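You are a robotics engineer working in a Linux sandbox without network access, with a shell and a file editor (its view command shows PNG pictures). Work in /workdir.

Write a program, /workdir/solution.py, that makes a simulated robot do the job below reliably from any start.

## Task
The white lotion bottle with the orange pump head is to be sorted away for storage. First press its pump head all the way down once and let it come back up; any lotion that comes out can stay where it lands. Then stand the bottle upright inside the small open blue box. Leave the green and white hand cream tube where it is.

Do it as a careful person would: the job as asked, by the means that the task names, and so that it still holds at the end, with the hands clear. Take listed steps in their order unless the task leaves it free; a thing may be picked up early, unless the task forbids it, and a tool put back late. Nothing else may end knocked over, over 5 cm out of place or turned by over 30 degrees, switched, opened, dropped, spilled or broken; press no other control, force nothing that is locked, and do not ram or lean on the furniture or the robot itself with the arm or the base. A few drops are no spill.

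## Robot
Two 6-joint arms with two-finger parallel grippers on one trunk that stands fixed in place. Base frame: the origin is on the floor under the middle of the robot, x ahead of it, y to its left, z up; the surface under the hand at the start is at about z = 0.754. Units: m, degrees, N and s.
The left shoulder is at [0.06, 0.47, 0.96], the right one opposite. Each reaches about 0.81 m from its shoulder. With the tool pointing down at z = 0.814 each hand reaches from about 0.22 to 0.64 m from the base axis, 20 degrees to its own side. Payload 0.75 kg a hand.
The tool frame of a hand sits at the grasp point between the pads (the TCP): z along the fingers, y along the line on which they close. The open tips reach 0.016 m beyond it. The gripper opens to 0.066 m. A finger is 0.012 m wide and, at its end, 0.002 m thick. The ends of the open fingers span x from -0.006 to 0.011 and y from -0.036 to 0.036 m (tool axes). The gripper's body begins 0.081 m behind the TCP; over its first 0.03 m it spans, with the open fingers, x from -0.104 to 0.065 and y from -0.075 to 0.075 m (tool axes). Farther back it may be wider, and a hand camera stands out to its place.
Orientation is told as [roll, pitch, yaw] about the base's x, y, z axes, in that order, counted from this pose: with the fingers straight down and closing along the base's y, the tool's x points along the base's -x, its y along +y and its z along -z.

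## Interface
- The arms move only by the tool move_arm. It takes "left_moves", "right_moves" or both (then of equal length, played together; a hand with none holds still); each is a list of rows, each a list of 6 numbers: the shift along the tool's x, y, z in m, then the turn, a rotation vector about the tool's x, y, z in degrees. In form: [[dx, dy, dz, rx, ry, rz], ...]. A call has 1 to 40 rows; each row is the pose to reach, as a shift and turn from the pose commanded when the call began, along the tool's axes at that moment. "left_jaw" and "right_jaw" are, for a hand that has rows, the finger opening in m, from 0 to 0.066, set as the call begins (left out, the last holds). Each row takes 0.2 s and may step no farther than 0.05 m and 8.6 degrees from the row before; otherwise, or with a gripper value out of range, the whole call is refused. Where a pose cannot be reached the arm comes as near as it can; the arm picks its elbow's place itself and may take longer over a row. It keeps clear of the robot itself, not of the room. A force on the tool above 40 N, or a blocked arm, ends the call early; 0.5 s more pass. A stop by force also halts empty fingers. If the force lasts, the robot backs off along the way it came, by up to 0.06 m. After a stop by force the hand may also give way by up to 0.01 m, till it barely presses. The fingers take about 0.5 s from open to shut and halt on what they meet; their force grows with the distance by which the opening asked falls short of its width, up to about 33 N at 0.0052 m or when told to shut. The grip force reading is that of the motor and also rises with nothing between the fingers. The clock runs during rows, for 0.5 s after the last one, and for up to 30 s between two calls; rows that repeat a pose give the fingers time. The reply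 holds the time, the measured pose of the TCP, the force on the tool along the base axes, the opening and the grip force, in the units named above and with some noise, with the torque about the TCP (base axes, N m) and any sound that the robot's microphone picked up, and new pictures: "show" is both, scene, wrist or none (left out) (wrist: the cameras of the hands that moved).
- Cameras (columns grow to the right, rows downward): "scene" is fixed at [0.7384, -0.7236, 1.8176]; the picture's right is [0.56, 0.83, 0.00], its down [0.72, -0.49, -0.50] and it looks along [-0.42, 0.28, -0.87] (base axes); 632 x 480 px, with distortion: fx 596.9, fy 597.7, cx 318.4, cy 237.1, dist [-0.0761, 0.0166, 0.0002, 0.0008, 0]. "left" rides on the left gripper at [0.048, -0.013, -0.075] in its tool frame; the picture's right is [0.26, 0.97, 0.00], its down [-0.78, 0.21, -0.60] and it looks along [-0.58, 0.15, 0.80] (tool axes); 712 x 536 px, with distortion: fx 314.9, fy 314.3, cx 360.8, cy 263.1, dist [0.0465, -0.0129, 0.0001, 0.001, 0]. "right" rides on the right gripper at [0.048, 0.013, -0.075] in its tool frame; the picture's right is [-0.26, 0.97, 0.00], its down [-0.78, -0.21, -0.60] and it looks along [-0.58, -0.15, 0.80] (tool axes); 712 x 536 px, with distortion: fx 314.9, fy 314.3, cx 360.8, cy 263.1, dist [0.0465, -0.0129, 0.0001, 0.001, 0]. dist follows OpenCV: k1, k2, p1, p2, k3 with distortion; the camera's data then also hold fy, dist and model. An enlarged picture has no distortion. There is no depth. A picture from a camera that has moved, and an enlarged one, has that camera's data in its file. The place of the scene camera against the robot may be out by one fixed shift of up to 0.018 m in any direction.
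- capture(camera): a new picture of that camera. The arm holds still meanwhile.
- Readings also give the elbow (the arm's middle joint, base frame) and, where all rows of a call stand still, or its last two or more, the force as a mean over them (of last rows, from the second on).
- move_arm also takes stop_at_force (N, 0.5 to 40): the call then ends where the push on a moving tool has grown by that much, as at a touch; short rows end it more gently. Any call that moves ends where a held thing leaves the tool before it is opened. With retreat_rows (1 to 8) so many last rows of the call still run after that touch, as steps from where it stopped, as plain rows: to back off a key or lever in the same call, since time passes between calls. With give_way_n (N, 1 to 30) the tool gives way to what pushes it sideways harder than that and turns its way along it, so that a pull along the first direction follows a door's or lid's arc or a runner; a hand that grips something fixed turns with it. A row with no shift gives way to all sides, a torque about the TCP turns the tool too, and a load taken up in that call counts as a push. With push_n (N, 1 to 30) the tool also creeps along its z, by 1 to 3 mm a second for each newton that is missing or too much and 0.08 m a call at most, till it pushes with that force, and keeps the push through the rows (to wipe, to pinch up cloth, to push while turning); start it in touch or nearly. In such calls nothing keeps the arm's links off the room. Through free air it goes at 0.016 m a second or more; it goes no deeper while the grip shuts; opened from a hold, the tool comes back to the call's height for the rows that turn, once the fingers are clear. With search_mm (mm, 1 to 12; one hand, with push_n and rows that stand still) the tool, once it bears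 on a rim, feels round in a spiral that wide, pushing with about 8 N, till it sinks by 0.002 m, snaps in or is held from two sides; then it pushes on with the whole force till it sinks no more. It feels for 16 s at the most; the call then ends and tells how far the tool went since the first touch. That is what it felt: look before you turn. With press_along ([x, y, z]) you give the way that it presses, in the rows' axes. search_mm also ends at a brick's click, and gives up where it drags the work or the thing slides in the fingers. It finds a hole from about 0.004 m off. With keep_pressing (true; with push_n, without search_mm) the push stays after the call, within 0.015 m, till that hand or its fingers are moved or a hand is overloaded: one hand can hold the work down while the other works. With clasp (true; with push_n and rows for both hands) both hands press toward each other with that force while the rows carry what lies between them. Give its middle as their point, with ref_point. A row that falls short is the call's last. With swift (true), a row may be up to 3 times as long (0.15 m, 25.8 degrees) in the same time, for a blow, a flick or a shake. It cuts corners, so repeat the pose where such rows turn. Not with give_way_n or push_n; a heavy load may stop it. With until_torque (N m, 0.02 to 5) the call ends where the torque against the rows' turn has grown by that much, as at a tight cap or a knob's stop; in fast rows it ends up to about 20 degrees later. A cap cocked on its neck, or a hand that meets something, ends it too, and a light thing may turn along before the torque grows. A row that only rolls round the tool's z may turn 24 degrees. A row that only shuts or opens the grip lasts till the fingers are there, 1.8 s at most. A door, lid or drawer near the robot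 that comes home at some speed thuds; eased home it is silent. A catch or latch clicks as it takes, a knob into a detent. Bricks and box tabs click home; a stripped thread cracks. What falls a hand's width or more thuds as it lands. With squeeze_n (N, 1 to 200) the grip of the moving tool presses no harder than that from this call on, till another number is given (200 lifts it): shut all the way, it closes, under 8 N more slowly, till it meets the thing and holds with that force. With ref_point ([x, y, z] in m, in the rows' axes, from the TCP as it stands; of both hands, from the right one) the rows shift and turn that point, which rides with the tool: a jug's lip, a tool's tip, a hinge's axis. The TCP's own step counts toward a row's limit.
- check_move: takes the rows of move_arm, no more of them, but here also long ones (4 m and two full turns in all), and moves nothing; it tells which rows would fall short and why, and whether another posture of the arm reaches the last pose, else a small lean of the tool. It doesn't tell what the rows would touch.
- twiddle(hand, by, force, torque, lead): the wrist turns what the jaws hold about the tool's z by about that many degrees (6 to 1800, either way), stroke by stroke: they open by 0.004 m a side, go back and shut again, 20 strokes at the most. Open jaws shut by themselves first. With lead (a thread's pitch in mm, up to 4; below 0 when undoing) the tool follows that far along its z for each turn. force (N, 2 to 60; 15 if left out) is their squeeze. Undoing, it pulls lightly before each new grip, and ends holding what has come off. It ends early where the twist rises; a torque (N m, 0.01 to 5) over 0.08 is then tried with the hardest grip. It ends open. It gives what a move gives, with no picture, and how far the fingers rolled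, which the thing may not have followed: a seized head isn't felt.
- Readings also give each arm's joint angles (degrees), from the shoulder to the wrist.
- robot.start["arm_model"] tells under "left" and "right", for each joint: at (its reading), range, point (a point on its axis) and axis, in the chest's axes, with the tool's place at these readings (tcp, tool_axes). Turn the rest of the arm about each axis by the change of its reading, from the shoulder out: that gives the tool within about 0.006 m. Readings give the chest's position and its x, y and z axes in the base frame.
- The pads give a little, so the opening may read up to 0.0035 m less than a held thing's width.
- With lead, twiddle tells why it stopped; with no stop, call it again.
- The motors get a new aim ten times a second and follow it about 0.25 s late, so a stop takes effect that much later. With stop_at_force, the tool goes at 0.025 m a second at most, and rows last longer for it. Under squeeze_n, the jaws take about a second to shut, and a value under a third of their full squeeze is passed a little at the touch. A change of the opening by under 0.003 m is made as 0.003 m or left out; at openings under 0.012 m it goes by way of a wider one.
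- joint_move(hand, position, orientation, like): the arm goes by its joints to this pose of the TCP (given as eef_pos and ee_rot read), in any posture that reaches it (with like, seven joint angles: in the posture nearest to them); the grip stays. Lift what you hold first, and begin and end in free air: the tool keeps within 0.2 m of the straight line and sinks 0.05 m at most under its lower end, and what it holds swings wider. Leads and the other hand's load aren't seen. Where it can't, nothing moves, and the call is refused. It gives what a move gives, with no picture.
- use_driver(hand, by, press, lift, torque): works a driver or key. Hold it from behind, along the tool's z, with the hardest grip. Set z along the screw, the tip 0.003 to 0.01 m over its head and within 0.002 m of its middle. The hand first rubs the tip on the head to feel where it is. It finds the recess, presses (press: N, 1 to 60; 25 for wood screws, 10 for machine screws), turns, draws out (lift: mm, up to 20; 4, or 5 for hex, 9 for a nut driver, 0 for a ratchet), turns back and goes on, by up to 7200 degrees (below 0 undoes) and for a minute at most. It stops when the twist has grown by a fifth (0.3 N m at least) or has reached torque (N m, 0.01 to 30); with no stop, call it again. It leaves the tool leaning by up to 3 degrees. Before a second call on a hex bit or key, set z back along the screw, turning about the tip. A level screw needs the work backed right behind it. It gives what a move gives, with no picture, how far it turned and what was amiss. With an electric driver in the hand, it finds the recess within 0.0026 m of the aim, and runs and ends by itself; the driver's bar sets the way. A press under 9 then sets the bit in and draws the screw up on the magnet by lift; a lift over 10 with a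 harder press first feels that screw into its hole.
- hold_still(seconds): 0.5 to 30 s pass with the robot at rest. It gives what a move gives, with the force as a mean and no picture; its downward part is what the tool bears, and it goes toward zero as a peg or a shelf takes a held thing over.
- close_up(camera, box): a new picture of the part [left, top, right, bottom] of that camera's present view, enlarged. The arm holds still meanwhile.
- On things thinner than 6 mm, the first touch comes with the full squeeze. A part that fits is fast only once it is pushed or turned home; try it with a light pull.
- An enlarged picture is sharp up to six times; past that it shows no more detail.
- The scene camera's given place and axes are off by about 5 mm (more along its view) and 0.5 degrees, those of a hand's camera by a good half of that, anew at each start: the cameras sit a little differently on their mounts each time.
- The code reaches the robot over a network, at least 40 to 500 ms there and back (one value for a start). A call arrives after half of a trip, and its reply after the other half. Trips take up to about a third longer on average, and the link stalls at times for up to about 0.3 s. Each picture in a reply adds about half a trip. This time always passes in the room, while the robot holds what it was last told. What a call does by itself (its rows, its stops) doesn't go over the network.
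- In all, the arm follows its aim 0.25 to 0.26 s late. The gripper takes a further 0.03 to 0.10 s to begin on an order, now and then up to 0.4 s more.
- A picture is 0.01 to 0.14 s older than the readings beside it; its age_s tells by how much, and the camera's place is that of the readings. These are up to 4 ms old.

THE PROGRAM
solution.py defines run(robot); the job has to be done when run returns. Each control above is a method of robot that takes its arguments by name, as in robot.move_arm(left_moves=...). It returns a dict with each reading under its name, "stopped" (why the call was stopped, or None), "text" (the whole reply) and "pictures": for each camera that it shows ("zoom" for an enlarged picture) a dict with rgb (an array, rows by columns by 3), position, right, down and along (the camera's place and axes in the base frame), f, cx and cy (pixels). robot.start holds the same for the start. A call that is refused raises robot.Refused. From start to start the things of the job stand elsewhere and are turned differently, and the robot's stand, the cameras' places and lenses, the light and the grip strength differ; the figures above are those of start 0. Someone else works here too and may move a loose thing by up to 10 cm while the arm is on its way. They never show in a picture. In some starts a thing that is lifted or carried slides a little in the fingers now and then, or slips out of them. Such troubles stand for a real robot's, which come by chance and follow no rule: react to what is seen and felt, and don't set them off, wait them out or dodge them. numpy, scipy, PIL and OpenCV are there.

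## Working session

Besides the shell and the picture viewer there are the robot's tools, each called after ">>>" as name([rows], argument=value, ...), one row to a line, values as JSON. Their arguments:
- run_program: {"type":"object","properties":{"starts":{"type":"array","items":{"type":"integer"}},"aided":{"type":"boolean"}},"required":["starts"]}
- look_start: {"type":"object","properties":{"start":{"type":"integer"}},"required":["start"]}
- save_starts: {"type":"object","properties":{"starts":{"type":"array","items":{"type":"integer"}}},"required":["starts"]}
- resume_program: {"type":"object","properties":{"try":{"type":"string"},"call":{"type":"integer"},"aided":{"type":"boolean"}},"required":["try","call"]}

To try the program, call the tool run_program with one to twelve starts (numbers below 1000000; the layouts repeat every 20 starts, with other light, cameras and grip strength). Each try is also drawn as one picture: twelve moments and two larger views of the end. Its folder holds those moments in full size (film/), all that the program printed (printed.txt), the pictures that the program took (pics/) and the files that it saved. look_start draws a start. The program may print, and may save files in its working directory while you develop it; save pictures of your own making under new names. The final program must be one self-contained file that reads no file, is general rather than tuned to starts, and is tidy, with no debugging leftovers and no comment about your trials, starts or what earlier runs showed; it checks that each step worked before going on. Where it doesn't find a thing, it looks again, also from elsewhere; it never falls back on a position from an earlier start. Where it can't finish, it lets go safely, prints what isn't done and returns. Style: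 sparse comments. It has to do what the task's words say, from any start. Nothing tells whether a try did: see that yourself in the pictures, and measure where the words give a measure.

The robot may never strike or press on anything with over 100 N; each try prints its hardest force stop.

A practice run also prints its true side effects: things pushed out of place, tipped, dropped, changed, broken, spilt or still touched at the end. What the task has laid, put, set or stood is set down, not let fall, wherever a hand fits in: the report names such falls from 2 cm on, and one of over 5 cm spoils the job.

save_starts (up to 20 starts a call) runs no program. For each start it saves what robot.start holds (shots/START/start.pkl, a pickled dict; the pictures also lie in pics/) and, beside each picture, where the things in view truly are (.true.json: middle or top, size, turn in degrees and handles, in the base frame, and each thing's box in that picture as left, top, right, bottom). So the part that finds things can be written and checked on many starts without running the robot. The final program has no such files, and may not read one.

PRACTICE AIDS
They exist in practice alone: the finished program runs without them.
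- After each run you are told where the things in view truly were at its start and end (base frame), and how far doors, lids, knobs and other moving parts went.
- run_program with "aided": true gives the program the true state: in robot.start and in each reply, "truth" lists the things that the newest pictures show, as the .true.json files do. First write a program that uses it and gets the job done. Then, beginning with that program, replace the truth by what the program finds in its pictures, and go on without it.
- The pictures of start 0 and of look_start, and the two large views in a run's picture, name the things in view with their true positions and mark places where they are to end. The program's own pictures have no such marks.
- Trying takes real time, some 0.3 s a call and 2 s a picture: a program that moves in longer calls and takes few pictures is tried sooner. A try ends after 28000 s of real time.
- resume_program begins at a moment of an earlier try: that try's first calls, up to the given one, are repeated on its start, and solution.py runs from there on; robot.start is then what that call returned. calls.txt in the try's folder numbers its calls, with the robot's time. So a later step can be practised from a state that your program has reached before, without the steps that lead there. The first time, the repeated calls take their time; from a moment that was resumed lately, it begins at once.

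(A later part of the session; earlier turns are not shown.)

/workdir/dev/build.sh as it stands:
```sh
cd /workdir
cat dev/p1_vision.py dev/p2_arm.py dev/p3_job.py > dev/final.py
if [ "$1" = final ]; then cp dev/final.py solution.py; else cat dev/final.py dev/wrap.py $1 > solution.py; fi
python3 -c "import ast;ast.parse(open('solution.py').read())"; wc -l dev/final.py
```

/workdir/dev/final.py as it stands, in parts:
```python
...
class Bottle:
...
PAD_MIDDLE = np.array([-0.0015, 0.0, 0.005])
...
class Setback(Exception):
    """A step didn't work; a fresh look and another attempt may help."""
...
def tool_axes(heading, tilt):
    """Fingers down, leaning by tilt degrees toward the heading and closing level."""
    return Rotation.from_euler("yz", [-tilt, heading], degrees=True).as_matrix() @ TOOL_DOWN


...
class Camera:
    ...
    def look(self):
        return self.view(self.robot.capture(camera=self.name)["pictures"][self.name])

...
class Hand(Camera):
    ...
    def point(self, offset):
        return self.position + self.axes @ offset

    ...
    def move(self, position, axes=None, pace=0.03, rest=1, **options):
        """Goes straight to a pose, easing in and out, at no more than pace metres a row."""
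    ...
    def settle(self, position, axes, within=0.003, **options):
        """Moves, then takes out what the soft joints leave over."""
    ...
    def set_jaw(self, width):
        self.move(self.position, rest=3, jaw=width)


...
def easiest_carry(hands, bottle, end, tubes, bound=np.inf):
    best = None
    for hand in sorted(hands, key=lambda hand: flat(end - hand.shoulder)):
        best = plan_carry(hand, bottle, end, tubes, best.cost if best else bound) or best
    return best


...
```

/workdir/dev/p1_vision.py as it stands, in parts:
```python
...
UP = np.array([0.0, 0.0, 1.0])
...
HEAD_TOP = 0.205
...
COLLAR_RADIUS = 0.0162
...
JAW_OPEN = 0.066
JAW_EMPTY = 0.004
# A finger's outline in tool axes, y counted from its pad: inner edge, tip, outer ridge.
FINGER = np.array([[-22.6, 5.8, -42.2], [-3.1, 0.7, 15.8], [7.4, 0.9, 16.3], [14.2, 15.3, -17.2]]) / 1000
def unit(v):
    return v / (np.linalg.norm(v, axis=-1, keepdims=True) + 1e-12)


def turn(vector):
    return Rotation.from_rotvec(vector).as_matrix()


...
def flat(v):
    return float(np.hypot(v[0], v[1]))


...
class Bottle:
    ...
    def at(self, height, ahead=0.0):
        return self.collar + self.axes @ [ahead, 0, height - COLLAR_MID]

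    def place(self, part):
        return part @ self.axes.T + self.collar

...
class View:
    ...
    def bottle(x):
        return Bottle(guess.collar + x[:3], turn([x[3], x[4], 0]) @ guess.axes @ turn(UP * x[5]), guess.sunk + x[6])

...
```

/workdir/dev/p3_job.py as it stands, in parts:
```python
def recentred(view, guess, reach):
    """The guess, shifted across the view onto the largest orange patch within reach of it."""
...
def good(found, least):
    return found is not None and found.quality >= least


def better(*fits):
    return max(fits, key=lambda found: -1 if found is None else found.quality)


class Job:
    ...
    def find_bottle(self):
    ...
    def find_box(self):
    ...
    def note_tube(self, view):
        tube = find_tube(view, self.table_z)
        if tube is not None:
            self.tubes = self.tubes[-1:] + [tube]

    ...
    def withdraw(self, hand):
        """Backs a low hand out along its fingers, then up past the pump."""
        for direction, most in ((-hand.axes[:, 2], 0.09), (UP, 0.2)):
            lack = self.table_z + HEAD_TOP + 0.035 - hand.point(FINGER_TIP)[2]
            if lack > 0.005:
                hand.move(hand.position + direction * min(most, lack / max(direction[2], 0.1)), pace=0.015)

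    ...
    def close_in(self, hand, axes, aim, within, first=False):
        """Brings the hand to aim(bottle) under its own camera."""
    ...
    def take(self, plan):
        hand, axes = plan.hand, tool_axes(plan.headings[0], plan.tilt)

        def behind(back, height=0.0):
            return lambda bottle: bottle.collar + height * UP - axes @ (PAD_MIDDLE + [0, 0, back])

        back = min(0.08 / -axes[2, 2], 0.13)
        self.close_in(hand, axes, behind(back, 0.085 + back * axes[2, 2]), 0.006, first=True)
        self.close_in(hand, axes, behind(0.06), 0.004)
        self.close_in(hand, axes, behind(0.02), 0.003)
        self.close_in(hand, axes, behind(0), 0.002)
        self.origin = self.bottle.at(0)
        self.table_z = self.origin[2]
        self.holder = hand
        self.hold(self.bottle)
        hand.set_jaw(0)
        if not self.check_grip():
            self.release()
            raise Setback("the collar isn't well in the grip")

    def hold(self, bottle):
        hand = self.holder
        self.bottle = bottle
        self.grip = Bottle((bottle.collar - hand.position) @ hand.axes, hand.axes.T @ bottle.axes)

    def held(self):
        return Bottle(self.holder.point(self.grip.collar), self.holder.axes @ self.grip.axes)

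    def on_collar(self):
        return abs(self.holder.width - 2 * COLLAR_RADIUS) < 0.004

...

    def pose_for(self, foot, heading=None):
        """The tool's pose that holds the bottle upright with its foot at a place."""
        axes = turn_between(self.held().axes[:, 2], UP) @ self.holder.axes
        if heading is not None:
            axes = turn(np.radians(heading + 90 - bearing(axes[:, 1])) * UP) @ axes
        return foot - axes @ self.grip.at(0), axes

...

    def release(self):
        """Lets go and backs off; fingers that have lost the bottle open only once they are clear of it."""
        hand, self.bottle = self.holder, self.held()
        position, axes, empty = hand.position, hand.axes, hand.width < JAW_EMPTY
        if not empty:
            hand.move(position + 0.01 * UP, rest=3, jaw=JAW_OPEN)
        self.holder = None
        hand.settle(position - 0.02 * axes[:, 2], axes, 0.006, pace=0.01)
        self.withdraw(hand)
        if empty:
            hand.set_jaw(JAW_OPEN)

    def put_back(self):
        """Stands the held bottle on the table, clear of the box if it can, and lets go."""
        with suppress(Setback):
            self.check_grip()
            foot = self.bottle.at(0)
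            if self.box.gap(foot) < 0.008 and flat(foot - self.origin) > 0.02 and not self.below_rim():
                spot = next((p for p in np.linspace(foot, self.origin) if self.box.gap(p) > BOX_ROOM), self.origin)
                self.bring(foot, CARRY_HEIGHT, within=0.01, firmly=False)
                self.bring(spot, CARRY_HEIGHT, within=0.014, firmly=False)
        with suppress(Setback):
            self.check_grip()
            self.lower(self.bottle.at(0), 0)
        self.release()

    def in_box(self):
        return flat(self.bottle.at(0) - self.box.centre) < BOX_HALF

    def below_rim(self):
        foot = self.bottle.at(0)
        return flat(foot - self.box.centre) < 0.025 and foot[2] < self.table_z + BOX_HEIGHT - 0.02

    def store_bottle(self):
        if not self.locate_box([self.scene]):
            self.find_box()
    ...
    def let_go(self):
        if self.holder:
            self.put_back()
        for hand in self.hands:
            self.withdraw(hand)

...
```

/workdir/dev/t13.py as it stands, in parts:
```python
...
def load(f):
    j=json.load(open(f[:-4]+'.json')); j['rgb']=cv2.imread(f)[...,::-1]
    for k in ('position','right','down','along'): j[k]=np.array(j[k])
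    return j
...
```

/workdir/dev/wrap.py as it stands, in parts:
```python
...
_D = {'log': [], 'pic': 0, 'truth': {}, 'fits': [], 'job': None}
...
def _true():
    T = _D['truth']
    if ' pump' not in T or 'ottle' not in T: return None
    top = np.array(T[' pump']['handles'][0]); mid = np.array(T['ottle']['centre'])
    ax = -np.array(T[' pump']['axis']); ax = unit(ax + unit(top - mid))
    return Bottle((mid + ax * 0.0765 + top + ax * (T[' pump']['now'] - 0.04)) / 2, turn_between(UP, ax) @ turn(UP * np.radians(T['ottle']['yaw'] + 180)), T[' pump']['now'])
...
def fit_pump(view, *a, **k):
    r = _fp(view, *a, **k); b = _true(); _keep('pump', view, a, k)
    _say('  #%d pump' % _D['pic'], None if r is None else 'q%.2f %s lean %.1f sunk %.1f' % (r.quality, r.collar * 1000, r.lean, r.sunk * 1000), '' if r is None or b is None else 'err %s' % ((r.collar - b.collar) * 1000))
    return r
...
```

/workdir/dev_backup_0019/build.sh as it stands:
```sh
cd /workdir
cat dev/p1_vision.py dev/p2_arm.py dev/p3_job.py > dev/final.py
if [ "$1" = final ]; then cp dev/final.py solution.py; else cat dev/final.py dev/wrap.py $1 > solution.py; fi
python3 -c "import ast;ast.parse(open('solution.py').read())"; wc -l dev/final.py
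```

>>> resume_program(try="runs/028_start119", call=649, aided=true)

```text
start 119: the program ran to its end; ended at 873 s after 17 calls; force stops 0; side effects: none; picture: runs/036_start119/film.png
truly, at the start (base frame, m): body lotion pump bottle pump middle [0.389, -0.761, 0.957], slid to -0.0 (shut 0.0, open 0.013); body lotion pump bottle middle [0.392, -0.77, 0.847], turned -71.0 degrees; card box top [0.28, -1.045, 0.762], turned 56.0 degrees
truly, at the end (base frame, m): body lotion pump bottle pump middle [0.247, -1.05, 0.961], slid to -0.0 (shut 0.0, open 0.013); body lotion pump bottle middle [0.249, -1.059, 0.851], turned -82.0 degrees; card box top [0.269, -1.053, 0.762], turned 58.0 degrees; gift box middle [0.269, -1.053, 0.784], turned 58.0 degrees; binder clip middle [0.441, -1.152, 1.156], turned -49.0 degrees; glue stick middle [0.374, -1.204, 1.197], turned 141.0 degrees; muscle gel tube middle [0.437, -1.254, 1.204], turned 141.0 degrees; bandage roll middle [0.543, -1.233, 1.171]; oil dropper bottle middle [0.492, -1.298, 1.188], turned 149.0 degrees
truly, parts that move: body lotion pump bottle pump slides from 0 (shut) to 13 (open) mm: -0 at the start, -0 to 0.1 on the way, -0 at the end
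still [  269.9 -1048.4   956.9] [  4.6 -32.2 -72.8] 0.066  foot [  250.5 -1058.7   767.1] head in tool [ -7.1 -14.1  -8.6] lean 2.1 sunk -0.0
side -1.0
roll 10 [  269.5 -1049.3   964.5] [ 15.9 -31.7 -78.6] 0.066  foot [  250.6 -1058.7   767.1] head in tool [ -3.9 -11.2  -3.6] lean 2.6 sunk -0.0
roll 10 [  268.2 -1048.2   972.7] [ 27.6 -29.6 -84.6] 0.066  foot [  247.9 -1059.4   767.2] head in tool [  0.9 -10.6   1.7] lean 4.1 sunk -0.0
roll 10 [  264.5 -1050.2   978.5] [ 38.2 -27.2 -89.4] 0.066  foot [  247.9 -1059.4   768.2] head in tool [ 3.9 -9.9  5.1] lean 4.1 sunk -0.0
roll 10 [  270.  -1049.8   989.8] [ 48.6 -25.4 -92.2] 0.066  foot [  249.1 -1059.2   769.9] head in tool [ 10.2 -10.   18.2] lean 8.5 sunk -0.0
roll -20 [  264.4 -1052.    966.7] [ 27.6 -28.8 -83.8] 0.0658  foot [  248.5 -1059.2   767. ] head in tool [ -7.1 -11.3  -1.8] lean 1.8 sunk 0.1
roll -20 [  270.  -1051.6   952.1] [  4.4 -31.  -72.2] 0.066  foot [  248.6 -1059.2   767.1] head in tool [-11.9 -14.9 -11.3] lean 2.4 sunk -0.0
side [  258.8 -1055.9   951.9] [  4.3 -31.1 -72. ] 0.066  foot [  249. -1059.   766.] head in tool [ -7.2  -9.3 -12.9] lean 0.0 sunk -0.0
roll -10 [  258.  -1056.9   950.3] [ -7.  -31.4 -66.2] 0.066  foot [  249. -1059.   766.] head in tool [ -6.7 -10.8 -13.1] lean 0.0 sunk -0.0
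roll -10 [  257.5 -1057.5   953.5] [-18.8 -31.1 -60.4] 0.066  foot [  249. -1059.   766.] head in tool [ -4.  -11.6  -8.9] lean 0.0 sunk -0.0
roll -10 [  256.4 -1058.1   956.2] [-30.4 -29.8 -54.4] 0.066  foot [  249. -1059.   766.] head in tool [ -1.8 -10.8  -5.6] lean 0.0 sunk -0.0
roll -10 [  254.6 -1058.5   951. ] [-40.9 -26.7 -49.5] 0.066  foot [  249. -1059.   766.] head in tool [ -3.8 -13.2  -8.2] lean 0.0 sunk -0.0
roll 20 [  258.1 -1053.    934.3] [-19.2 -29.  -60.3] 0.066  foot [  249. -1059.   766.] head in tool [-16.  -19.3 -22.3] lean 0.0 sunk -0.0
roll 20 [  257.8 -1053.6   940.1] [  4.2 -30.1 -71.7] 0.066  foot [  249. -1059.   766.] head in tool [-15.   -8.5 -21.9] lean 0.0 sunk -0.0
side [  244.  -1058.9   941.9] [  4.4 -30.3 -71.8] 0.066  foot [  249. -1059.   766.] head in tool [-13.6   6.2 -19.6] lean 0.0 sunk -0.0
```

```bash
cd /workdir && cat dev/wrap.py | head -70; cat dev/tr.sh; grep -l -E "slid in|slipped" runs/*/printed.txt
```

```text
# ---- development wrapper ----
import pickle as _pk, time as _time
np.set_printoptions(precision=1, suppress=True, linewidth=220)
_run = run
_D = {'log': [], 'pic': 0, 'truth': {}, 'fits': [], 'job': None}
def _say(*a): _D['log'].append(' '.join(str(x) for x in a))
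def _true():
    T = _D['truth']
    if ' pump' not in T or 'ottle' not in T: return None
    top = np.array(T[' pump']['handles'][0]); mid = np.array(T['ottle']['centre'])
    ax = -np.array(T[' pump']['axis']); ax = unit(ax + unit(top - mid))
    return Bottle((mid + ax * 0.0765 + top + ax * (T[' pump']['now'] - 0.04)) / 2, turn_between(UP, ax) @ turn(UP * np.radians(T['ottle']['yaw'] + 180)), T[' pump']['now'])
class _Proxy:
    def __init__(s, r): s.r = r; s.start = r.start; s.Refused = r.Refused; s.keep(r.start)
    def keep(s, r):
        if r.get('truth') is not None: _D['truth'].pop(' pump', 0); _D['truth'].pop('ottle', 0)
        for t in r.get('truth') or []:
            if 'body lotion' not in t['name'] and t['name'] not in ('card box', 'gift box', 'hand cream tube'): continue
            _D['truth'][t['name'][-5:]] = t
            if t['name'] == 'gift box': _D['truth']['d box'] = {'top': list(np.array(t['centre']) - [0, 0, 0.022])}
    def __getattr__(s, n):
        def f(**k):
            r = getattr(s.r, n)(**k); s.keep(r); _D['pic'] += 1; _D['reply'] = r
            if r.get('pictures'): _D['picture'] = list(r['pictures'].values())[0]
            if n in ('move_arm', 'joint_move'):
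                h = k.get('hand') or ('left' if 'left_moves' in k else 'right'); b = _true()
                extra = [l for l in r['text'].split('\n') if not l.startswith(('t:', 'left', 'right', 'chest', 'stop'))]
                if b is not None and 'd box' in _D['truth'] and _D['job'] and _D['job'].holder: extra.append('foot-box %s' % ((b.at(0) - _D['truth']['d box']['top']) * 1000))
                _say('  #%d' % _D['pic'], r['t'], h[0], len(k.get(h + '_moves', [])), np.array(r[h + '_eef_pos']) * 1000, np.array(r[h + '_ee_rot']), 'F', np.array(r[h + '_ft_force']), 'w', r[h + '_grip_width'], r[h + '_finger_force'], 'j%.0f,%.0f' % tuple(r[h + '_joint angles'][4:6]), (r['stopped'] or '')[:70], extra or '',
                     '' if b is None else '| %s lean %.1f sunk %.1f' % (b.collar * 1000, b.lean, b.sunk * 1000))
                if b is not None: _D.setdefault('hist', []).append((b.sunk, b.lean, _D['job'] is not None and _D['job'].pressed, (b.at(0) - _D['truth']['d box']['top']) * 1000 if 'd box' in _D['truth'] else np.full(3, 999)))
                _D['maxF'] = max(_D.get('maxF', 0), np.linalg.norm(r[h + '_ft_force']))
            return r
        return f
_fp, _fb = fit_pump, fit_box
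def _keep(kind, view, a, k):
    _D['fits'].append(dict(kind=kind, call=_D['pic'], picture=_D.get('picture'), position=view.position, axes=view.axes, clear=np.packbits(view.clear), a=[vars(x) if isinstance(x, Bottle) else x for x in a], k=k, truth=dict(_D['truth']), held=_D['job'].holder is not None))
def fit_pump(view, *a, **k):
    r = _fp(view, *a, **k); b = _true(); _keep('pump', view, a, k)
    _say('  #%d pump' % _D['pic'], None if r is None else 'q%.2f %s lean %.1f sunk %.1f' % (r.quality, r.collar * 1000, r.lean, r.sunk * 1000), '' if r is None or b is None else 'err %s' % ((r.collar - b.collar) * 1000))
    return r
def fit_box(view, *a, **k):
    r = _fb(view, *a, **k); b = _true(); _keep('box', view, a, k); e = ''
    if b is not None and 'd box' in _D['truth']:
        x = np.array(_D['truth']['d box']['top']); e = 'err %s relerr %s' % ((r.centre - x)[:2] * 1000, (r.centre - a[2].at(0) - x + b.at(0))[:2] * 1000)
    _say('  #%d box q%.2f' % (_D['pic'], r.quality), r.centre * 1000, 'from', view.position * 100, e)
    return r
_fbo = fit_body
def fit_body(view, *a):
    r = _fbo(view, *a); _keep('body', view, a, {}); _say('  #%d body q%.2f' % (_D['pic'], r.quality), (r.at(0) - a[0].at(0)) * 1000); return r
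def _trace(cls, name):
    g = getattr(cls, name)
    def f(s, *a, **k):
        _D['job'] = s
        _say(name, *[x.name if isinstance(x, Camera) else ('%s tilt %d heads %s cost %.1f' % (x.hand.name, x.tilt, x.headings[[0, -1]], x.cost) if isinstance(x, Carry) else '') for x in a])
        try: r = g(s, *a, **k)
        except Exception as e: _say('!!', name, repr(e)); raise
        b = _true()
        if b is not None and s.bottle is not None and name in ('inspect', 'check_grip', 'locate_box'):
            _say('  =', name, 'collar err', (s.bottle.collar - b.collar) * 1000, 'foot err', (s.bottle.at(0) - b.at(0)) * 1000,
                 'FUSED %s' % ((s.box.centre - s.bottle.at(0) - _D['truth']['d box']['top'] + b.at(0))[:2] * 1000) if name == 'locate_box' else '')
        if name == 'check_grip': _say('  grip', s.grip.collar * 1000, s.grip.axes[:, 2] * 57.3)
        return r
    setattr(cls, name, f)
for _n in 'find_bottle find_box inspect locate_box stand_by press_pump push_home await_rise take check_grip carry bring enter_box lower release store_bottle put_back right_bottle'.split():
    if hasattr(Job, _n): _trace(Job, _n)
_eo = Job.ease_off
def _ease(*a): _say('ease_off'); return _eo(*a)
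# usage: tr.sh run from to
awk -v a=$2 -v b=$3 '{ if (match($0,/^  #[0-9]+/)) n=substr($0,4,RLENGTH-3)+0; if (n>=a && n<=b) print }' /workdir/runs/$1/trace.txt | grep -v "^check_grip\|^inspect\|  grip \|pump q0.[6-9]\|= inspect\|= check_grip" | sed "s/stopped in row \([0-9]*\) ([a-z]* hand): the/STOP\1/; s/on the tool passed its l[a-z]*//; s/\['foot-box/fb/; s/'\]//; s/ sunk -*0.0$//; s/  */ /g" | cut -c1-170
runs/010_start5/printed.txt
runs/012_start10/printed.txt
runs/012_start3/printed.txt
runs/012_start4/printed.txt
runs/012_start8/printed.txt
runs/013_start19/printed.txt
runs/017_start3/printed.txt
runs/019_start46/printed.txt
runs/019_start52/printed.txt
runs/020_start63/printed.txt
runs/022_start117/printed.txt
runs/022_start119/printed.txt
runs/025_start5303/printed.txt
runs/025_start9707/printed.txt
runs/026_start19616/printed.txt
runs/028_start119/printed.txt
runs/031_start242/printed.txt
runs/031_start389/printed.txt
```

```bash
cd /workdir && sed -n 70,200p dev/wrap.py; python3 - <<'E'
import glob,re,os
for p in sorted(glob.glob('runs/*/trace.txt')):
    d=os.path.dirname(p)
    if d<'runs/017': continue
    L=open(p).read().split('\n')
    mv=[l for l in L if re.match(r'  #\d+ [\d.]+ [lr] ',l)]
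    W=[float(re.search(r' w ([-\d.e]+)',l).group(1)) for l in mv]
    for i in range(1,len(mv)):
        if .027<W[i-1]<.034 and (W[i]<.027 or 'left the' in mv[i]):
            print(d)
            for l in mv[i-1:i+3]:
                print('   ',re.sub(r' +',' ',re.sub(r'\] \[.*?\] F \[.*?\]',']',l,1))[:190])
E
```

```text
def _ease(*a): _say('ease_off'); return _eo(*a)
Job.ease_off = staticmethod(_ease)
def run(robot):
    t = _time.process_time()
    try: _run(_Proxy(robot))
    finally:
        H = _D.get('hist', []); e = ''
        if H:
            rim = [h[3][:2] for h in H if h[3][2] < 52 and flat(h[3]) < 40]
            e = 'presses %d presslean %.1f lean %.1f later sunk %.1f rim %s' % (sum(a[0] < 0.005 <= b[0] for a, b in zip(H, H[1:])), max([h[1] for h in H if h[0] > 0.0005 or not h[2]], default=0), max(h[1] for h in H),
                 1000 * max([b[0] for a, b in zip(H, H[1:]) if a[2] and b[0] > a[0] + 1e-4], default=0), rim[0] if rim else None) + ' final %s' % ([h[3] for h in H][-1])
        print('maxF %.0f cpu %.0f' % (_D.get('maxF', 0), _time.process_time() - t), e)
        if _D['job']: _say('mount', [h.shift * 1000 for h in _D['job'].hands], 'twist', [np.degrees(rotvec(h.twist)) for h in _D['job'].hands])
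        open('trace.txt', 'w').write('\n'.join(_D['log']) + '\n'); _pk.dump(_D['fits'], open('fits.pkl', 'wb'))
runs/017_start3
     #77 88.3 l 3 [408.2 86.4 937.9] w 0.0322 33.2 j61,22 ['foot-box [-160.1 75. 18.8]'] | [415.3 87.2 939.7] lean 0.9 sunk -0.0
     #81 92.2 l 4 [438.1 83.4 962.6] w 0.0107 0.1 j55,21 stopped in row 4 (left hand): the held thing left the tool; the comman ['foot-box [-120.3 42.6 -2.4]'] | [464.4 45.7 918.3] lean 3.6 sunk
     #85 95.1 l 3 [436.1 85.1 955.7] w 0.0 23.2 j70,18 ['foot-box [-122. 44. -3.8]'] | [455. 54. 917.2] lean 0.0 sunk -0.0
     #86 96.6 l 4 [435.2 88.1 958.9] w 0.0659 0.1 j66,19 ['foot-box [-126.8 47.3 -0.8]'] | [436.5 45.2 919.1] lean 6.4 sunk -0.0
runs/019_start46
     #104 136.9 l 6 [380.3 117.4 927.8] w 0.0324 33.2 j79,30 ['foot-box [-108. 181.7 4.8]'] | [389.2 117.7 927.7] lean 1.3 sunk -0.0
     #106 139.7 l 3 [380.8 114.1 946.9] w 0.0 24.0 j79,31 stopped in row 3 (left hand): the held thing left the tool; the comman ['foot-box [-119.3 175.6 -3.1]'] | [372.7 107.7 919.7] lean 2.6 s
     #107 141.4 l 4 [379.2 116.7 943.9] w 0.0659 0.0 j76,31 ['foot-box [-121. 174.1 1.1]'] | [344.2 100.1 920.9] lean 11.3 sunk -0.0
     #108 143.1 l 4 [379.5 126. 963.3] w 0.0659 0.1 j77,32 | [350.2 105.1 921. ] lean 9.2 sunk -0.0
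runs/020_start63
     #73 65.9 l 3 [407.6 85.5 941.6] w 0.0323 31.0 j59,21 ['foot-box [-160.1 74.9 19.8]'] | [415.3 85.6 942.7] lean 0.6 sunk -0.0
     #77 68.9 l 6 [457. 66.9 968.6] w 0.0 24.4 j43,18 stopped in row 6 (left hand): the held thing left the tool; the comman ['foot-box [-117.4 53.9 2.4]'] | [482.6 36.4 921.5] lean 12.5 sunk 0.
     #78 70.5 l 5 [450.1 78. 973.1] w 0.0 24.6 j42,19 | [455.8 56.7 920.2] lean 2.5 sunk -0.0
     #79 71.5 l 2 [448.9 79.4 978.1] w 0.0 23.9 j43,20 | [458. 64. 919.2] lean 0.0 sunk -0.0
runs/025_start5303
     #60 55.3 r 2 [ 254.6 -234.7 946.2] w 0.0321 33.3 j3,52 ['foot-box [-60.7 169. 14.3]'] | [ 255.1 -233. 940.2] lean 0.3 sunk -0.0
     #64 58.3 r 6 [ 275.4 -274.3 957. ] w 0.0 25.1 j4,52 stopped in row 6 (right hand): the held thing left the tool; the comma ['foot-box [-44.3 150.9 -3.7]'] | [ 269.9 -250.4 922.2] lean 0.4 s
     #65 59.9 r 5 [ 269.8 -279.3 968.3] w 0.0 25.7 j4,56 | [ 271. -251. 921.7] lean 0.0 sunk -0.0
     #66 60.9 r 2 [ 272.1 -279.3 974.9] w 0.0 25.0 j3,56 | [ 271. -251. 921.7] lean 0.0 sunk -0.0
runs/025_start9707
     #132 150.0 r 6 [508.7 17.8 944.9] w 0.0322 32.9 j80,34 ['foot-box [-123. 92.7 16.3]'] | [507. 24.7 940.2] lean 1.1 sunk -0.0
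     #138 155.5 r 6 [ 508. 15.4 1007.1] w 0.0 25.3 j69,36 stopped in row 6 (right hand): the held thing left the tool; the comma ['foot-box [-135.1 92.9 -3.7]'] | [495.6 26.3 920.2] lean 0.6 sun
     #139 157.4 r 5 [ 503.3 0.9 1001.3] w 0.0 25.9 j70,36 | [495. 27. 919.7] lean 0.0 sunk -0.0
     #140 158.8 r 3 [ 503.4 -2.4 1013.2] w 0.0 26.5 j71,36 | [495. 27. 919.7] lean 0.0 sunk -0.0
runs/028_start119
     #125 170.0 r 6 [ 335.7 -883.9 943.3] w 0.0322 32.9 j-30,31 ['foot-box [ 60.3 158.9 15.3]'] | [ 341.1 -885.4 942.2] lean 0.4 sunk -0.0
     #129 175.2 r 6 [ 323. -924.8 950.1] w 0.02 32.9 j-29,32 stopped in row 6 (right hand): the held thing left the tool; the comma ['foot-box [ 41.5 118. -2.6]'] | [ 327.7 -927. 924.2] lean 2.1
     #134 180.3 r 4 [ 321.7 -923. 950.2] w 0.066 0.1 j-27,33 ['foot-box [ 41.9 118. -3.2]'] | [ 320.3 -927. 923.7] lean 0.5 sunk -0.0
     #135 182.1 r 4 [ 322.7 -914.6 963.7] w 0.066 0.1 j-28,34 | [ 321. -927. 923.2] lean 0.0 sunk -0.0
runs/028_start119
     #161 216.4 r 6 [ 315.2 -924.8 931.9] w 0.0322 33.3 j-16,36 ['foot-box [ 34.3 125.4 3.9]'] | [ 319.6 -925.7 930.7] lean 2.8 sunk -0.0
     #163 219.4 r 3 [ 316.7 -929.2 951.2] w 0.0195 33.2 j-17,35 stopped in row 3 (right hand): the held thing left the tool; the comma ['foot-box [ 38.3 117.1 -3.2]'] | [ 321.3 -926.3 923.7] lea
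     #168 224.1 r 4 [ 315.6 -927.7 951.5] w 0.066 0.0 j-16,36 ['foot-box [ 38. 116. -3.8]'] | [ 318. -929. 923.2] lean 0.0 sunk -0.0
     #169 225.9 r 4 [ 316.9 -920.6 967.2] w 0.066 0.1 j-16,37 | [ 318. -929. 923.2] lean 0.0 sunk -0.0
runs/028_start119
     #528 691.7 r 6 [ 311. -956.4 933.9] w 0.0322 33.1 j-3,36 ['foot-box [37.3 89.7 3.9]'] | [ 317.3 -956.6 930.7] lean 2.1 sunk -0.0
     #530 694.6 r 3 [ 312. -961.6 953.6] w 0.0208 32.7 j-4,34 stopped in row 3 (right hand): the held thing left the tool; the comma ['foot-box [40. 85. -3.8]'] | [ 317. -957. 923.2] lean 0.0 su
     #532 697.0 r 3 [ 312.7 -959.5 959.9] w 0.0208 33.3 j-6,38 ['foot-box [36.2 88.9 2.8]'] | [ 316.9 -954.7 929.7] lean 1.4 sunk -0.0
     #534 699.3 r 3 [ 314.4 -961.9 966. ] w 0.0208 33.0 j-6,38 ['foot-box [38.1 83.9 9.3]'] | [ 318.9 -957.4 936.2] lean 1.3 sunk -0.0
runs/028_start119
     #613 802.1 r 6 [ 307.1 -966.1 928.3] w 0.0322 32.8 j-6,28 ['foot-box [37.1 91.6 0.4]'] | [ 313.9 -964.3 927.2] lean 2.7 sunk -0.0
     #615 804.3 r 3 [ 310. -969.5 950.9] w 0.0195 33.2 j-8,27 ['foot-box [39.3 84.1 -2.7]'] | [ 315.6 -965.3 924.2] lean 1.9 sunk -0.0
     #617 806.6 r 3 [ 309.6 -969.8 959. ] w 0.0195 33.1 j-8,31 ['foot-box [36.4 87.9 5.4]'] | [ 314.3 -964.7 932.2] lean 2.4 sunk -0.0
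     #619 808.9 r 3 [ 310.8 -970.3 969.3] w 0.0195 32.3 j-8,31 ['foot-box [38.5 85. 15.4]'] | [ 315.7 -966. 942.2] lean 2.1 sunk -0.0<stdin>:12: DeprecationWarning: 'count' is passed as positional argument
```

```bash
cd /workdir && python3 - <<'E'
import re
p='dev/p1_vision.py'; s=open(p).read()
s=s.replace("JAW_EMPTY = 0.004\n","""# Narrow enough for the full squeeze on the collar, too wide to pinch the head of a bottle that slips.
JAW_GRIP = 2 * COLLAR_RADIUS - 0.0064
""")
open(p,'w').write(s)
p='dev/p3_job.py'; s=open(p).read()
s=s.replace("""        self.hold(self.bottle)
        hand.set_jaw(0)
""","""        self.hold(self.bottle)
        hand.set_jaw(JAW_GRIP)
""")
old=s[s.index("    def on_collar(self):"):s.index("    def pose_for(self")]
new='''    def on_collar(self, within=0.02):
        return abs(self.holder.width - 2 * COLLAR_RADIUS) < 0.004 \\
            and np.linalg.norm(self.grip.collar - PAD_MIDDLE) < within

    def lost(self):
        return self.holder.width < JAW_GRIP + 0.001

    def check_grip(self):
        """Looks how the bottle sits in the fingers; tells whether they have a firm hold of its collar."""
        hand = self.holder
        if self.lost():
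            raise Setback("the bottle slipped out of the fingers")
        view, guess = hand.look(), self.held()
        seen = fit_pump(view, guess, 0.006, 1.5)
        if not good(seen, 0.5):
            slid = [replace(guess, collar=hand.point(PAD_MIDDLE) - drop * UP) for drop in (0.012, 0.03)]
            seen = better(seen, *[fit_pump(view, bottle, 0.01, 4, any_yaw=not self.on_collar()) for bottle in slid])
            if not good(seen, 0.25):
                seen = guess if self.on_collar() else slid[1]
        self.hold(seen)
        return self.on_collar(0.0065)

'''
s=s.replace(old,new)
old=s[s.index("    def release(self):"):s.index("    def put_back(self")]
new='''    def release(self):
        """Lets go and backs off; fingers that have lost the bottle open wide only once they are clear of it."""
        hand, self.bottle = self.holder, self.held()
        lost, on_collar = self.lost(), self.on_collar()
        position, axes = hand.position, hand.axes
        if lost:
            hand.set_jaw(JAW_GRIP + 0.01)
        else:
            hand.move(position + 0.01 * on_collar * UP, rest=3, jaw=JAW_OPEN)
        self.holder = None
        if not lost and not on_collar:
            position = self.peel_off(hand, position, axes)
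        hand.settle(position - 0.02 * axes[:, 2], axes, 0.006, pace=0.01)
        self.withdraw(hand)
        if lost:
            hand.set_jaw(JAW_OPEN)

    def peel_off(self, hand, position, axes):
        """Rolls a pad off a pinched head that still clings to it; gives the hand's new place."""
        for roll in (35, -35, 45):
            view = hand.look()
            seen = fit_pump(view, recentred(view, self.bottle, 0.045), 0.01, 4, any_yaw=True)
            if not good(seen, 0.25):
                break
            self.bottle, head = seen, seen.at(HEAD_TOP - 0.005)
            aside = (head - hand.position) @ hand.axes[:, 1] * axes[:, 1]
            if flat(aside) < 0.017:
                break
            swing, pad = turn(np.radians(roll) * unit(np.cross(aside, UP))), head + 0.011 * unit(aside)
            hand.settle(pad + swing @ (position - pad) + 0.008 * UP, swing @ axes, 0.005)
            position = position + 0.7 * aside
            hand.settle(position, axes, 0.004)
        return position

'''
s=s.replace(old,new)
open(p,'w').write(s)
E
grep -n JAW_EMPTY dev/p*.py dev/x*.py dev/wrap.py
cat > dev/x4.py <<'E'

# deliberate head pinches, to test letting go
def _work(self):
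    rng = np.random.default_rng(int(abs(self.hands[0].position[0]) * 1e4))
    for n in range(5):
        try:
            self.let_go(); self.find_bottle()
            if self.box is None: self.find_box()
            self.note_tube(self.scene.look())
            plan = easiest_carry(self.hands, self.bottle, self.bottle.at(0) + [0.001, 0, 0], self.tubes)
            hand, axes = plan.hand, tool_axes(plan.headings[0], plan.tilt)
            up = rng.uniform(0.024, 0.04)
            def behind(back, height=0.0):
                return lambda bottle: bottle.collar + height * UP - axes @ (PAD_MIDDLE + [0, 0, back])
            back = min(0.08 / -axes[2, 2], 0.13)
            self.close_in(hand, axes, behind(back, 0.085 + back * axes[2, 2]), 0.006, first=True)
            self.close_in(hand, axes, behind(0.04, up), 0.005)
            self.close_in(hand, axes, behind(0, up), 0.004)
            self.origin = self.bottle.at(0); self.table_z = self.origin[2]; self.holder = hand; self.hold(self.bottle)
            hand.set_jaw(0); hand.move(hand.position + 0.004 * UP, rest=3)
            self.check_grip(); w = hand.width
            a = _true(); h0 = len(_D['hist']); c0 = _D['pic']; _D['rolls'] = 0
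            self.release()
            self.scene.look(); b = _true()
            print('pinch tilt %d up %.0f w %.1f calls %d-%d rolls %d maxlean %.1f moved' % (plan.tilt, up * 1000, w * 1000, c0, _D['pic'], _D['rolls'], max(h[1] for h in _D['hist'][h0:])), (b.at(0) - a.at(0)) * 1000, 'lean %.1f' % b.lean)
            if b.lean > 3: break
        except Setback as e: print('setback', e)
    self.pressed = self.stored = True
Job.work = _work
Job.lost = lambda self: self.holder.width < 0.004
_po = Job.peel_off
def _peel(self, hand, position, axes):
    r = _po(self, hand, position, axes); _D['rolls'] = round(flat(r - position) / 0.015); return r
Job.peel_off = _peel
E
sh dev/build.sh dev/x4.py
```

```text
1261 dev/final.py
```

>>> run_program(starts=[389,119,2,5,13,16], aided=true)

```text
start 389: the program ran to its end; ended at 98 s after 118 calls; force stops 0; side effects: none; picture: runs/037_start389/film.png
truly, at the start (base frame, m): body lotion pump bottle pump middle [0.446, 0.204, 0.941], slid to -0.0 (shut 0.0, open 0.013); body lotion pump bottle middle [0.456, 0.204, 0.831], turned 5.0 degrees; card box top [0.463, -0.057, 0.747], turned 87.0 degrees; hand cream tube middle [0.311, 0.217, 0.813], turned -46.0 degrees; gift box middle [0.463, -0.057, 0.769], turned 87.0 degrees
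truly, at the end (base frame, m): body lotion pump bottle pump middle [0.445, 0.204, 0.941], slid to -0.0 (shut 0.0, open 0.013); body lotion pump bottle middle [0.455, 0.205, 0.831], turned 5.0 degrees; card box top [0.463, -0.057, 0.747], turned 87.0 degrees; hand cream tube middle [0.311, 0.217, 0.813], turned -46.0 degrees; gift box middle [0.463, -0.057, 0.769], turned 87.0 degrees
truly, parts that move: body lotion pump bottle pump slides from 0 (shut) to 13 (open) mm: -0 at the start, -0 to 0.7 on the way, -0 at the end
pinch tilt 25 up 29 w 20.9 calls 18-24 rolls 0 maxlean 0.0 moved [ 0.  -1.  -0.2] lean 0.0
pinch tilt 25 up 31 w 20.9 calls 40-46 rolls 0 maxlean 0.0 moved [-0.9  0.1 -0.6] lean 0.0
pinch tilt 25 up 24 w 19.4 calls 63-69 rolls 0 maxlean 0.0 moved [0.  0.  0.2] lean 0.0
pinch tilt 25 up 35 w 20.9 calls 89-95 rolls 0 maxlean 0.0 moved [ 0.  -1.  -0.2] lean 0.0
pinch tilt 25 up 32 w 20.9 calls 112-118 rolls 0 maxlean 0.0 moved [ 0.   0.  -0.3] lean 0.0
maxF 18 cpu 5 presses 0 presslean 0.6 lean 0.6 later sunk 0.0 rim None final [ -8.  262.   -4.3]

start 119: the program ran to its end; ended at 167 s after 124 calls; force stops 0; side effects: none; picture: runs/037_start119/film.png
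truly, at the start (base frame, m): body lotion pump bottle pump middle [0.389, -0.761, 0.957], slid to -0.0 (shut 0.0, open 0.013); body lotion pump bottle middle [0.392, -0.77, 0.847], turned -71.0 degrees; card box top [0.28, -1.045, 0.762], turned 56.0 degrees
truly, at the end (base frame, m): body lotion pump bottle pump middle [0.386, -0.76, 0.957], slid to -0.0 (shut 0.0, open 0.013); body lotion pump bottle middle [0.39, -0.769, 0.847], turned -70.0 degrees; card box top [0.28, -1.045, 0.762], turned 56.0 degrees; hand cream tube middle [0.617, -0.691, 0.828], turned -129.0 degrees; gift box middle [0.28, -1.045, 0.784], turned 56.0 degrees; binder clip middle [0.441, -1.152, 1.156], turned -49.0 degrees
truly, parts that move: body lotion pump bottle pump slides from 0 (shut) to 13 (open) mm: -0 at the start, -0 to 1 on the way, -0 at the end; binder clip jaw turns from 0 (shut) to 40 (open) degrees: -0 at the start, -0 to -0 on the way, -0 at the end
pinch tilt 25 up 29 w 19.8 calls 19-25 rolls 0 maxlean 0.0 moved [ 0.   0.  -0.1] lean 0.0
pinch tilt 25 up 38 w 21.1 calls 43-49 rolls 0 maxlean 0.0 moved [-0.9 -1.  -0.5] lean 0.0
pinch tilt 25 up 26 w 19.5 calls 68-74 rolls 0 maxlean 0.0 moved [ 1.   0.  -0.4] lean 0.0
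pinch tilt 25 up 40 w 20.8 calls 93-99 rolls 0 maxlean 0.0 moved [ 0.1  0.1 -0.4] lean 0.0
pinch tilt 25 up 32 w 21.1 calls 118-124 rolls 0 maxlean 0.0 moved [ 1.   0.  -0.3] lean 0.0
maxF 18 cpu 5 presses 0 presslean 0.6 lean 0.6 later sunk 0.0 rim None final [110.  276.   -3.8]

start 2: the program ran to its end; ended at 108 s after 104 calls; force stops 0; side effects: none; picture: runs/037_start2/film.png
truly, at the start (base frame, m): body lotion pump bottle pump middle [0.456, 0.13, 0.944], slid to -0.0 (shut 0.0, open 0.013); body lotion pump bottle middle [0.449, 0.137, 0.834], turned 134.0 degrees; card box top [0.548, -0.131, 0.749], turned -77.0 degrees; hand cream tube middle [0.311, 0.255, 0.815], turned -51.0 degrees; gift box middle [0.548, -0.131, 0.771], turned -77.0 degrees
truly, at the end (base frame, m): body lotion pump bottle pump middle [0.453, 0.132, 0.944], slid to -0.0 (shut 0.0, open 0.013); body lotion pump bottle middle [0.446, 0.139, 0.834], turned 139.0 degrees; card box top [0.548, -0.131, 0.749], turned -77.0 degrees; hand cream tube middle [0.311, 0.255, 0.815], turned -51.0 degrees; gift box middle [0.548, -0.131, 0.771], turned -77.0 degrees
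truly, parts that move: body lotion pump bottle pump slides from 0 (shut) to 13 (open) mm: -0 at the start, -0 to 0.1 on the way, -0 at the end
pinch tilt 25 up 26 w 19.7 calls 16-22 rolls 0 maxlean 0.0 moved [ 1.  -0.9 -0.5] lean 0.0
pinch tilt 25 up 25 w 19.1 calls 38-44 rolls 0 maxlean 0.0 moved [-0.9 -0.1 -0.5] lean 0.0
pinch tilt 25 up 38 w 21.0 calls 58-64 rolls 0 maxlean 0.0 moved [ 0.1  1.  -0.5] lean 0.0
pinch tilt 25 up 27 w 20.8 calls 78-84 rolls 0 maxlean 0.0 moved [ 0.   0.  -0.5] lean 0.0
pinch tilt 25 up 37 w 21.0 calls 98-104 rolls 0 maxlean 0.0 moved [ 0.   1.1 -0.5] lean 0.0
maxF 19 cpu 4 presses 0 presslean 0.6 lean 0.6 later sunk 0.0 rim None final [-102.   270.    -3.8]

start 5: the program ran to its end; ended at 90 s after 100 calls; force stops 0; side effects: none; picture: runs/037_start5/film.png
truly, at the start (base frame, m): body lotion pump bottle pump middle [0.435, 0.071, 0.949], slid to -0.0 (shut 0.0, open 0.013); body lotion pump bottle middle [0.434, 0.081, 0.839], turned 97.0 degrees; card box top [0.576, -0.207, 0.755], turned -141.0 degrees; hand cream tube middle [0.283, 0.06, 0.821], turned -47.0 degrees
truly, at the end (base frame, m): body lotion pump bottle pump middle [0.442, 0.068, 0.949], slid to -0.0 (shut 0.0, open 0.013); body lotion pump bottle middle [0.436, 0.076, 0.839], turned 127.0 degrees; card box top [0.576, -0.207, 0.755], turned -141.0 degrees; hand cream tube middle [0.283, 0.06, 0.821], turned -47.0 degrees; gift box middle [0.576, -0.207, 0.777], turned -141.0 degrees
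truly, parts that move: body lotion pump bottle pump slides from 0 (shut) to 13 (open) mm: -0 at the start, -0 to 0.1 on the way, -0 at the end
pinch tilt 30 up 40 w 21.6 calls 16-22 rolls 0 maxlean 0.0 moved [ 0. -1.  0.] lean 0.0
pinch tilt 30 up 24 w 19.9 calls 35-41 rolls 0 maxlean 0.0 moved [-0.1  0.  -0. ] lean 0.0
pinch tilt 30 up 32 w 22.1 calls 54-60 rolls 0 maxlean 0.0 moved [1. 0. 0.] lean 0.0
pinch tilt 30 up 28 w 21.5 calls 75-81 rolls 0 maxlean 0.0 moved [1. 0. 0.] lean 0.0
pinch tilt 30 up 31 w 21.9 calls 94-100 rolls 0 maxlean 0.0 moved [-0.9  0.  -0. ] lean 0.0
maxF 21 cpu 4 presses 0 presslean 0.5 lean 0.5 later sunk 0.0 rim None final [-140.   283.    -4.3]

start 13: the program ran to its end; ended at 116 s after 109 calls; force stops 0; side effects: none; picture: runs/037_start13/film.png
truly, at the start (base frame, m): body lotion pump bottle pump middle [0.491, 0.103, 0.954], slid to -0.0 (shut 0.0, open 0.013); body lotion pump bottle middle [0.501, 0.101, 0.844], turned -12.0 degrees; card box top [0.483, -0.072, 0.76], turned -64.0 degrees; hand cream tube middle [0.296, 0.156, 0.826], turned -45.0 degrees; gift box middle [0.483, -0.072, 0.782], turned -64.0 degrees
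truly, at the end (base frame, m): body lotion pump bottle pump middle [0.488, 0.106, 0.954], slid to -0.0 (shut 0.0, open 0.013); body lotion pump bottle middle [0.498, 0.104, 0.844], turned -12.0 degrees; card box top [0.483, -0.072, 0.76], turned -64.0 degrees; hand cream tube middle [0.296, 0.156, 0.826], turned -45.0 degrees; gift box middle [0.483, -0.072, 0.782], turned -64.0 degrees
truly, parts that move: body lotion pump bottle pump slides from 0 (shut) to 13 (open) mm: -0 at the start, -0 to 0.4 on the way, -0 at the end; binder clip jaw turns from 0 (shut) to 40 (open) degrees: -0 at the start, -0 to -0 on the way, -0 at the end
pinch tilt 35 up 31 w 20.8 calls 17-23 rolls 0 maxlean 0.0 moved [ 0.1  0.  -0.5] lean 0.0
pinch tilt 35 up 26 w 19.4 calls 38-44 rolls 0 maxlean 0.0 moved [ 0.   0.  -0.5] lean 0.0
pinch tilt 35 up 34 w 20.8 calls 59-65 rolls 0 maxlean 0.0 moved [-0.3  0.  -0.5] lean 0.0
pinch tilt 35 up 37 w 20.8 calls 81-87 rolls 0 maxlean 0.0 moved [-1.   0.  -0.5] lean 0.0
pinch tilt 35 up 36 w 20.8 calls 103-109 rolls 0 maxlean 0.0 moved [ 0.   0.  -0.5] lean 0.0
maxF 23 cpu 5 presses 0 presslean 0.3 lean 0.3 later sunk 0.0 rim None final [ 15.  176.   -4.3]

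start 16: the program ran to its end; ended at 135 s after 98 calls; force stops 0; side effects: none; picture: runs/037_start16/film.png
truly, at the start (base frame, m): body lotion pump bottle pump middle [0.466, -0.014, 0.944], slid to -0.0 (shut 0.0, open 0.013); body lotion pump bottle middle [0.475, -0.013, 0.834], turned 10.0 degrees; card box top [0.621, -0.194, 0.75], turned 102.0 degrees; hand cream tube middle [0.314, 0.111, 0.816], turned -45.0 degrees
truly, at the end (base frame, m): body lotion pump bottle pump middle [0.464, -0.015, 0.944], slid to -0.0 (shut 0.0, open 0.013); body lotion pump bottle middle [0.474, -0.013, 0.834], turned 10.0 degrees; card box top [0.621, -0.194, 0.75], turned 102.0 degrees; hand cream tube middle [0.314, 0.111, 0.816], turned -45.0 degrees; gift box middle [0.621, -0.194, 0.772], turned 102.0 degrees
truly, parts that move: body lotion pump bottle pump slides from 0 (shut) to 13 (open) mm: -0 at the start, -0 to 0.1 on the way, -0 at the end
pinch tilt 60 up 34 w 20.8 calls 16-22 rolls 0 maxlean 0.0 moved [ 0.  -0.1 -0. ] lean 0.0
pinch tilt 60 up 37 w 20.8 calls 35-41 rolls 0 maxlean 0.0 moved [ 0.1  0.9 -0. ] lean 0.0
pinch tilt 60 up 38 w 20.8 calls 54-60 rolls 0 maxlean 0.0 moved [ 0.1  0.  -0.1] lean 0.0
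pinch tilt 60 up 34 w 20.8 calls 73-79 rolls 0 maxlean 0.0 moved [ 0.  -0.1 -0. ] lean 0.0
pinch tilt 55 up 30 w 20.8 calls 92-98 rolls 0 maxlean 0.0 moved [ 0.1 -0.3 -0. ] lean 0.0
maxF 24 cpu 5 presses 0 presslean 0.6 lean 0.6 later sunk 0.0 rim None final [-147.   181.    -4.3]
```

```bash
cd /workdir && python3 - <<'E'
import pickle,glob
s=pickle.load(open(sorted(glob.glob('shots/*/start.pkl'))[0],'rb'))
am={k:{'point':[list(map(float,p)) for p in s['arm_model'][k]['point']]} for k in ('left','right')}
open('dev/x5.py','w').write('''
def _run(robot):
    st = dict(robot.hold_still(seconds=0.5)); st['arm_model'] = %r
    st['pictures'] = {c: robot.capture(camera=c)['pictures'][c] for c in ('scene', 'left', 'right')}
    robot.start = st
    job = _D['job'] = Job(robot)
    hand = min(job.hands, key=lambda h: h.position[2])
    job.table_z = _true().at(0)[2]
    job.bottle = Bottle(hand.point(PAD_MIDDLE) - 0.03 * UP, np.eye(3))
    position, axes = hand.position, hand.axes
    position = job.peel_off(hand, position, axes)
    hand.settle(position - 0.02 * axes[:, 2], axes, 0.006, pace=0.01)
    job.withdraw(hand)
''' % am)
E
sh dev/build.sh dev/x5.py
```

```text
1261 dev/final.py
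```

>>> resume_program(try="runs/031_start389", call=84, aided=true)

```text
start 389: the program ran to its end; ended at 97 s after 24 calls; force stops 0; side effects: none; picture: runs/038_start389/film.png
truly, at the start (base frame, m): body lotion pump bottle pump middle [0.446, 0.204, 0.941], slid to -0.0 (shut 0.0, open 0.013); body lotion pump bottle middle [0.456, 0.204, 0.831], turned 5.0 degrees; card box top [0.463, -0.057, 0.747], turned 87.0 degrees; hand cream tube middle [0.311, 0.217, 0.813], turned -46.0 degrees; gift box middle [0.463, -0.057, 0.769], turned 87.0 degrees
truly, at the end (base frame, m): body lotion pump bottle pump middle [0.458, 0.155, 0.941], slid to -0.0 (shut 0.0, open 0.013); body lotion pump bottle middle [0.468, 0.155, 0.831], turned -1.0 degrees; card box top [0.463, -0.057, 0.747], turned 87.0 degrees; hand cream tube middle [0.311, 0.217, 0.813], turned -46.0 degrees; gift box middle [0.463, -0.057, 0.769], turned 87.0 degrees
truly, parts that move: body lotion pump bottle pump slides from 0 (shut) to 13 (open) mm: -0 at the start, -0 to 13 on the way, -0 at the end
maxF 23 cpu 2 presses 1 presslean 1.8 lean 1.8 later sunk 0.0 rim None final [  5.  212.   -4.3]
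```

>>> resume_program(try="runs/028_start119", call=649, aided=true)

```text
start 119: the program ran to its end; ended at 867 s after 14 calls; force stops 0; side effects: none; picture: runs/039_start119/film.png
truly, at the start (base frame, m): body lotion pump bottle pump middle [0.389, -0.761, 0.957], slid to -0.0 (shut 0.0, open 0.013); body lotion pump bottle middle [0.392, -0.77, 0.847], turned -71.0 degrees; card box top [0.28, -1.045, 0.762], turned 56.0 degrees
truly, at the end (base frame, m): body lotion pump bottle pump middle [0.246, -1.049, 0.961], slid to -0.0 (shut 0.0, open 0.013); body lotion pump bottle middle [0.248, -1.058, 0.851], turned -80.0 degrees; card box top [0.271, -1.053, 0.762], turned 58.0 degrees; gift box middle [0.271, -1.053, 0.784], turned 58.0 degrees; binder clip middle [0.441, -1.152, 1.156], turned -49.0 degrees; glue stick middle [0.374, -1.204, 1.197], turned 141.0 degrees; muscle gel tube middle [0.437, -1.254, 1.204], turned 141.0 degrees; bandage roll middle [0.543, -1.233, 1.171]; oil dropper bottle middle [0.492, -1.298, 1.188], turned 149.0 degrees
truly, parts that move: body lotion pump bottle pump slides from 0 (shut) to 13 (open) mm: -0 at the start, -0 to -0 on the way, -0 at the end
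maxF 24 cpu 1 presses 0 presslean 0.0 lean 0.0 later sunk 0.0 rim [-23.  -5.] final [-23.   -5.    0.2]
```

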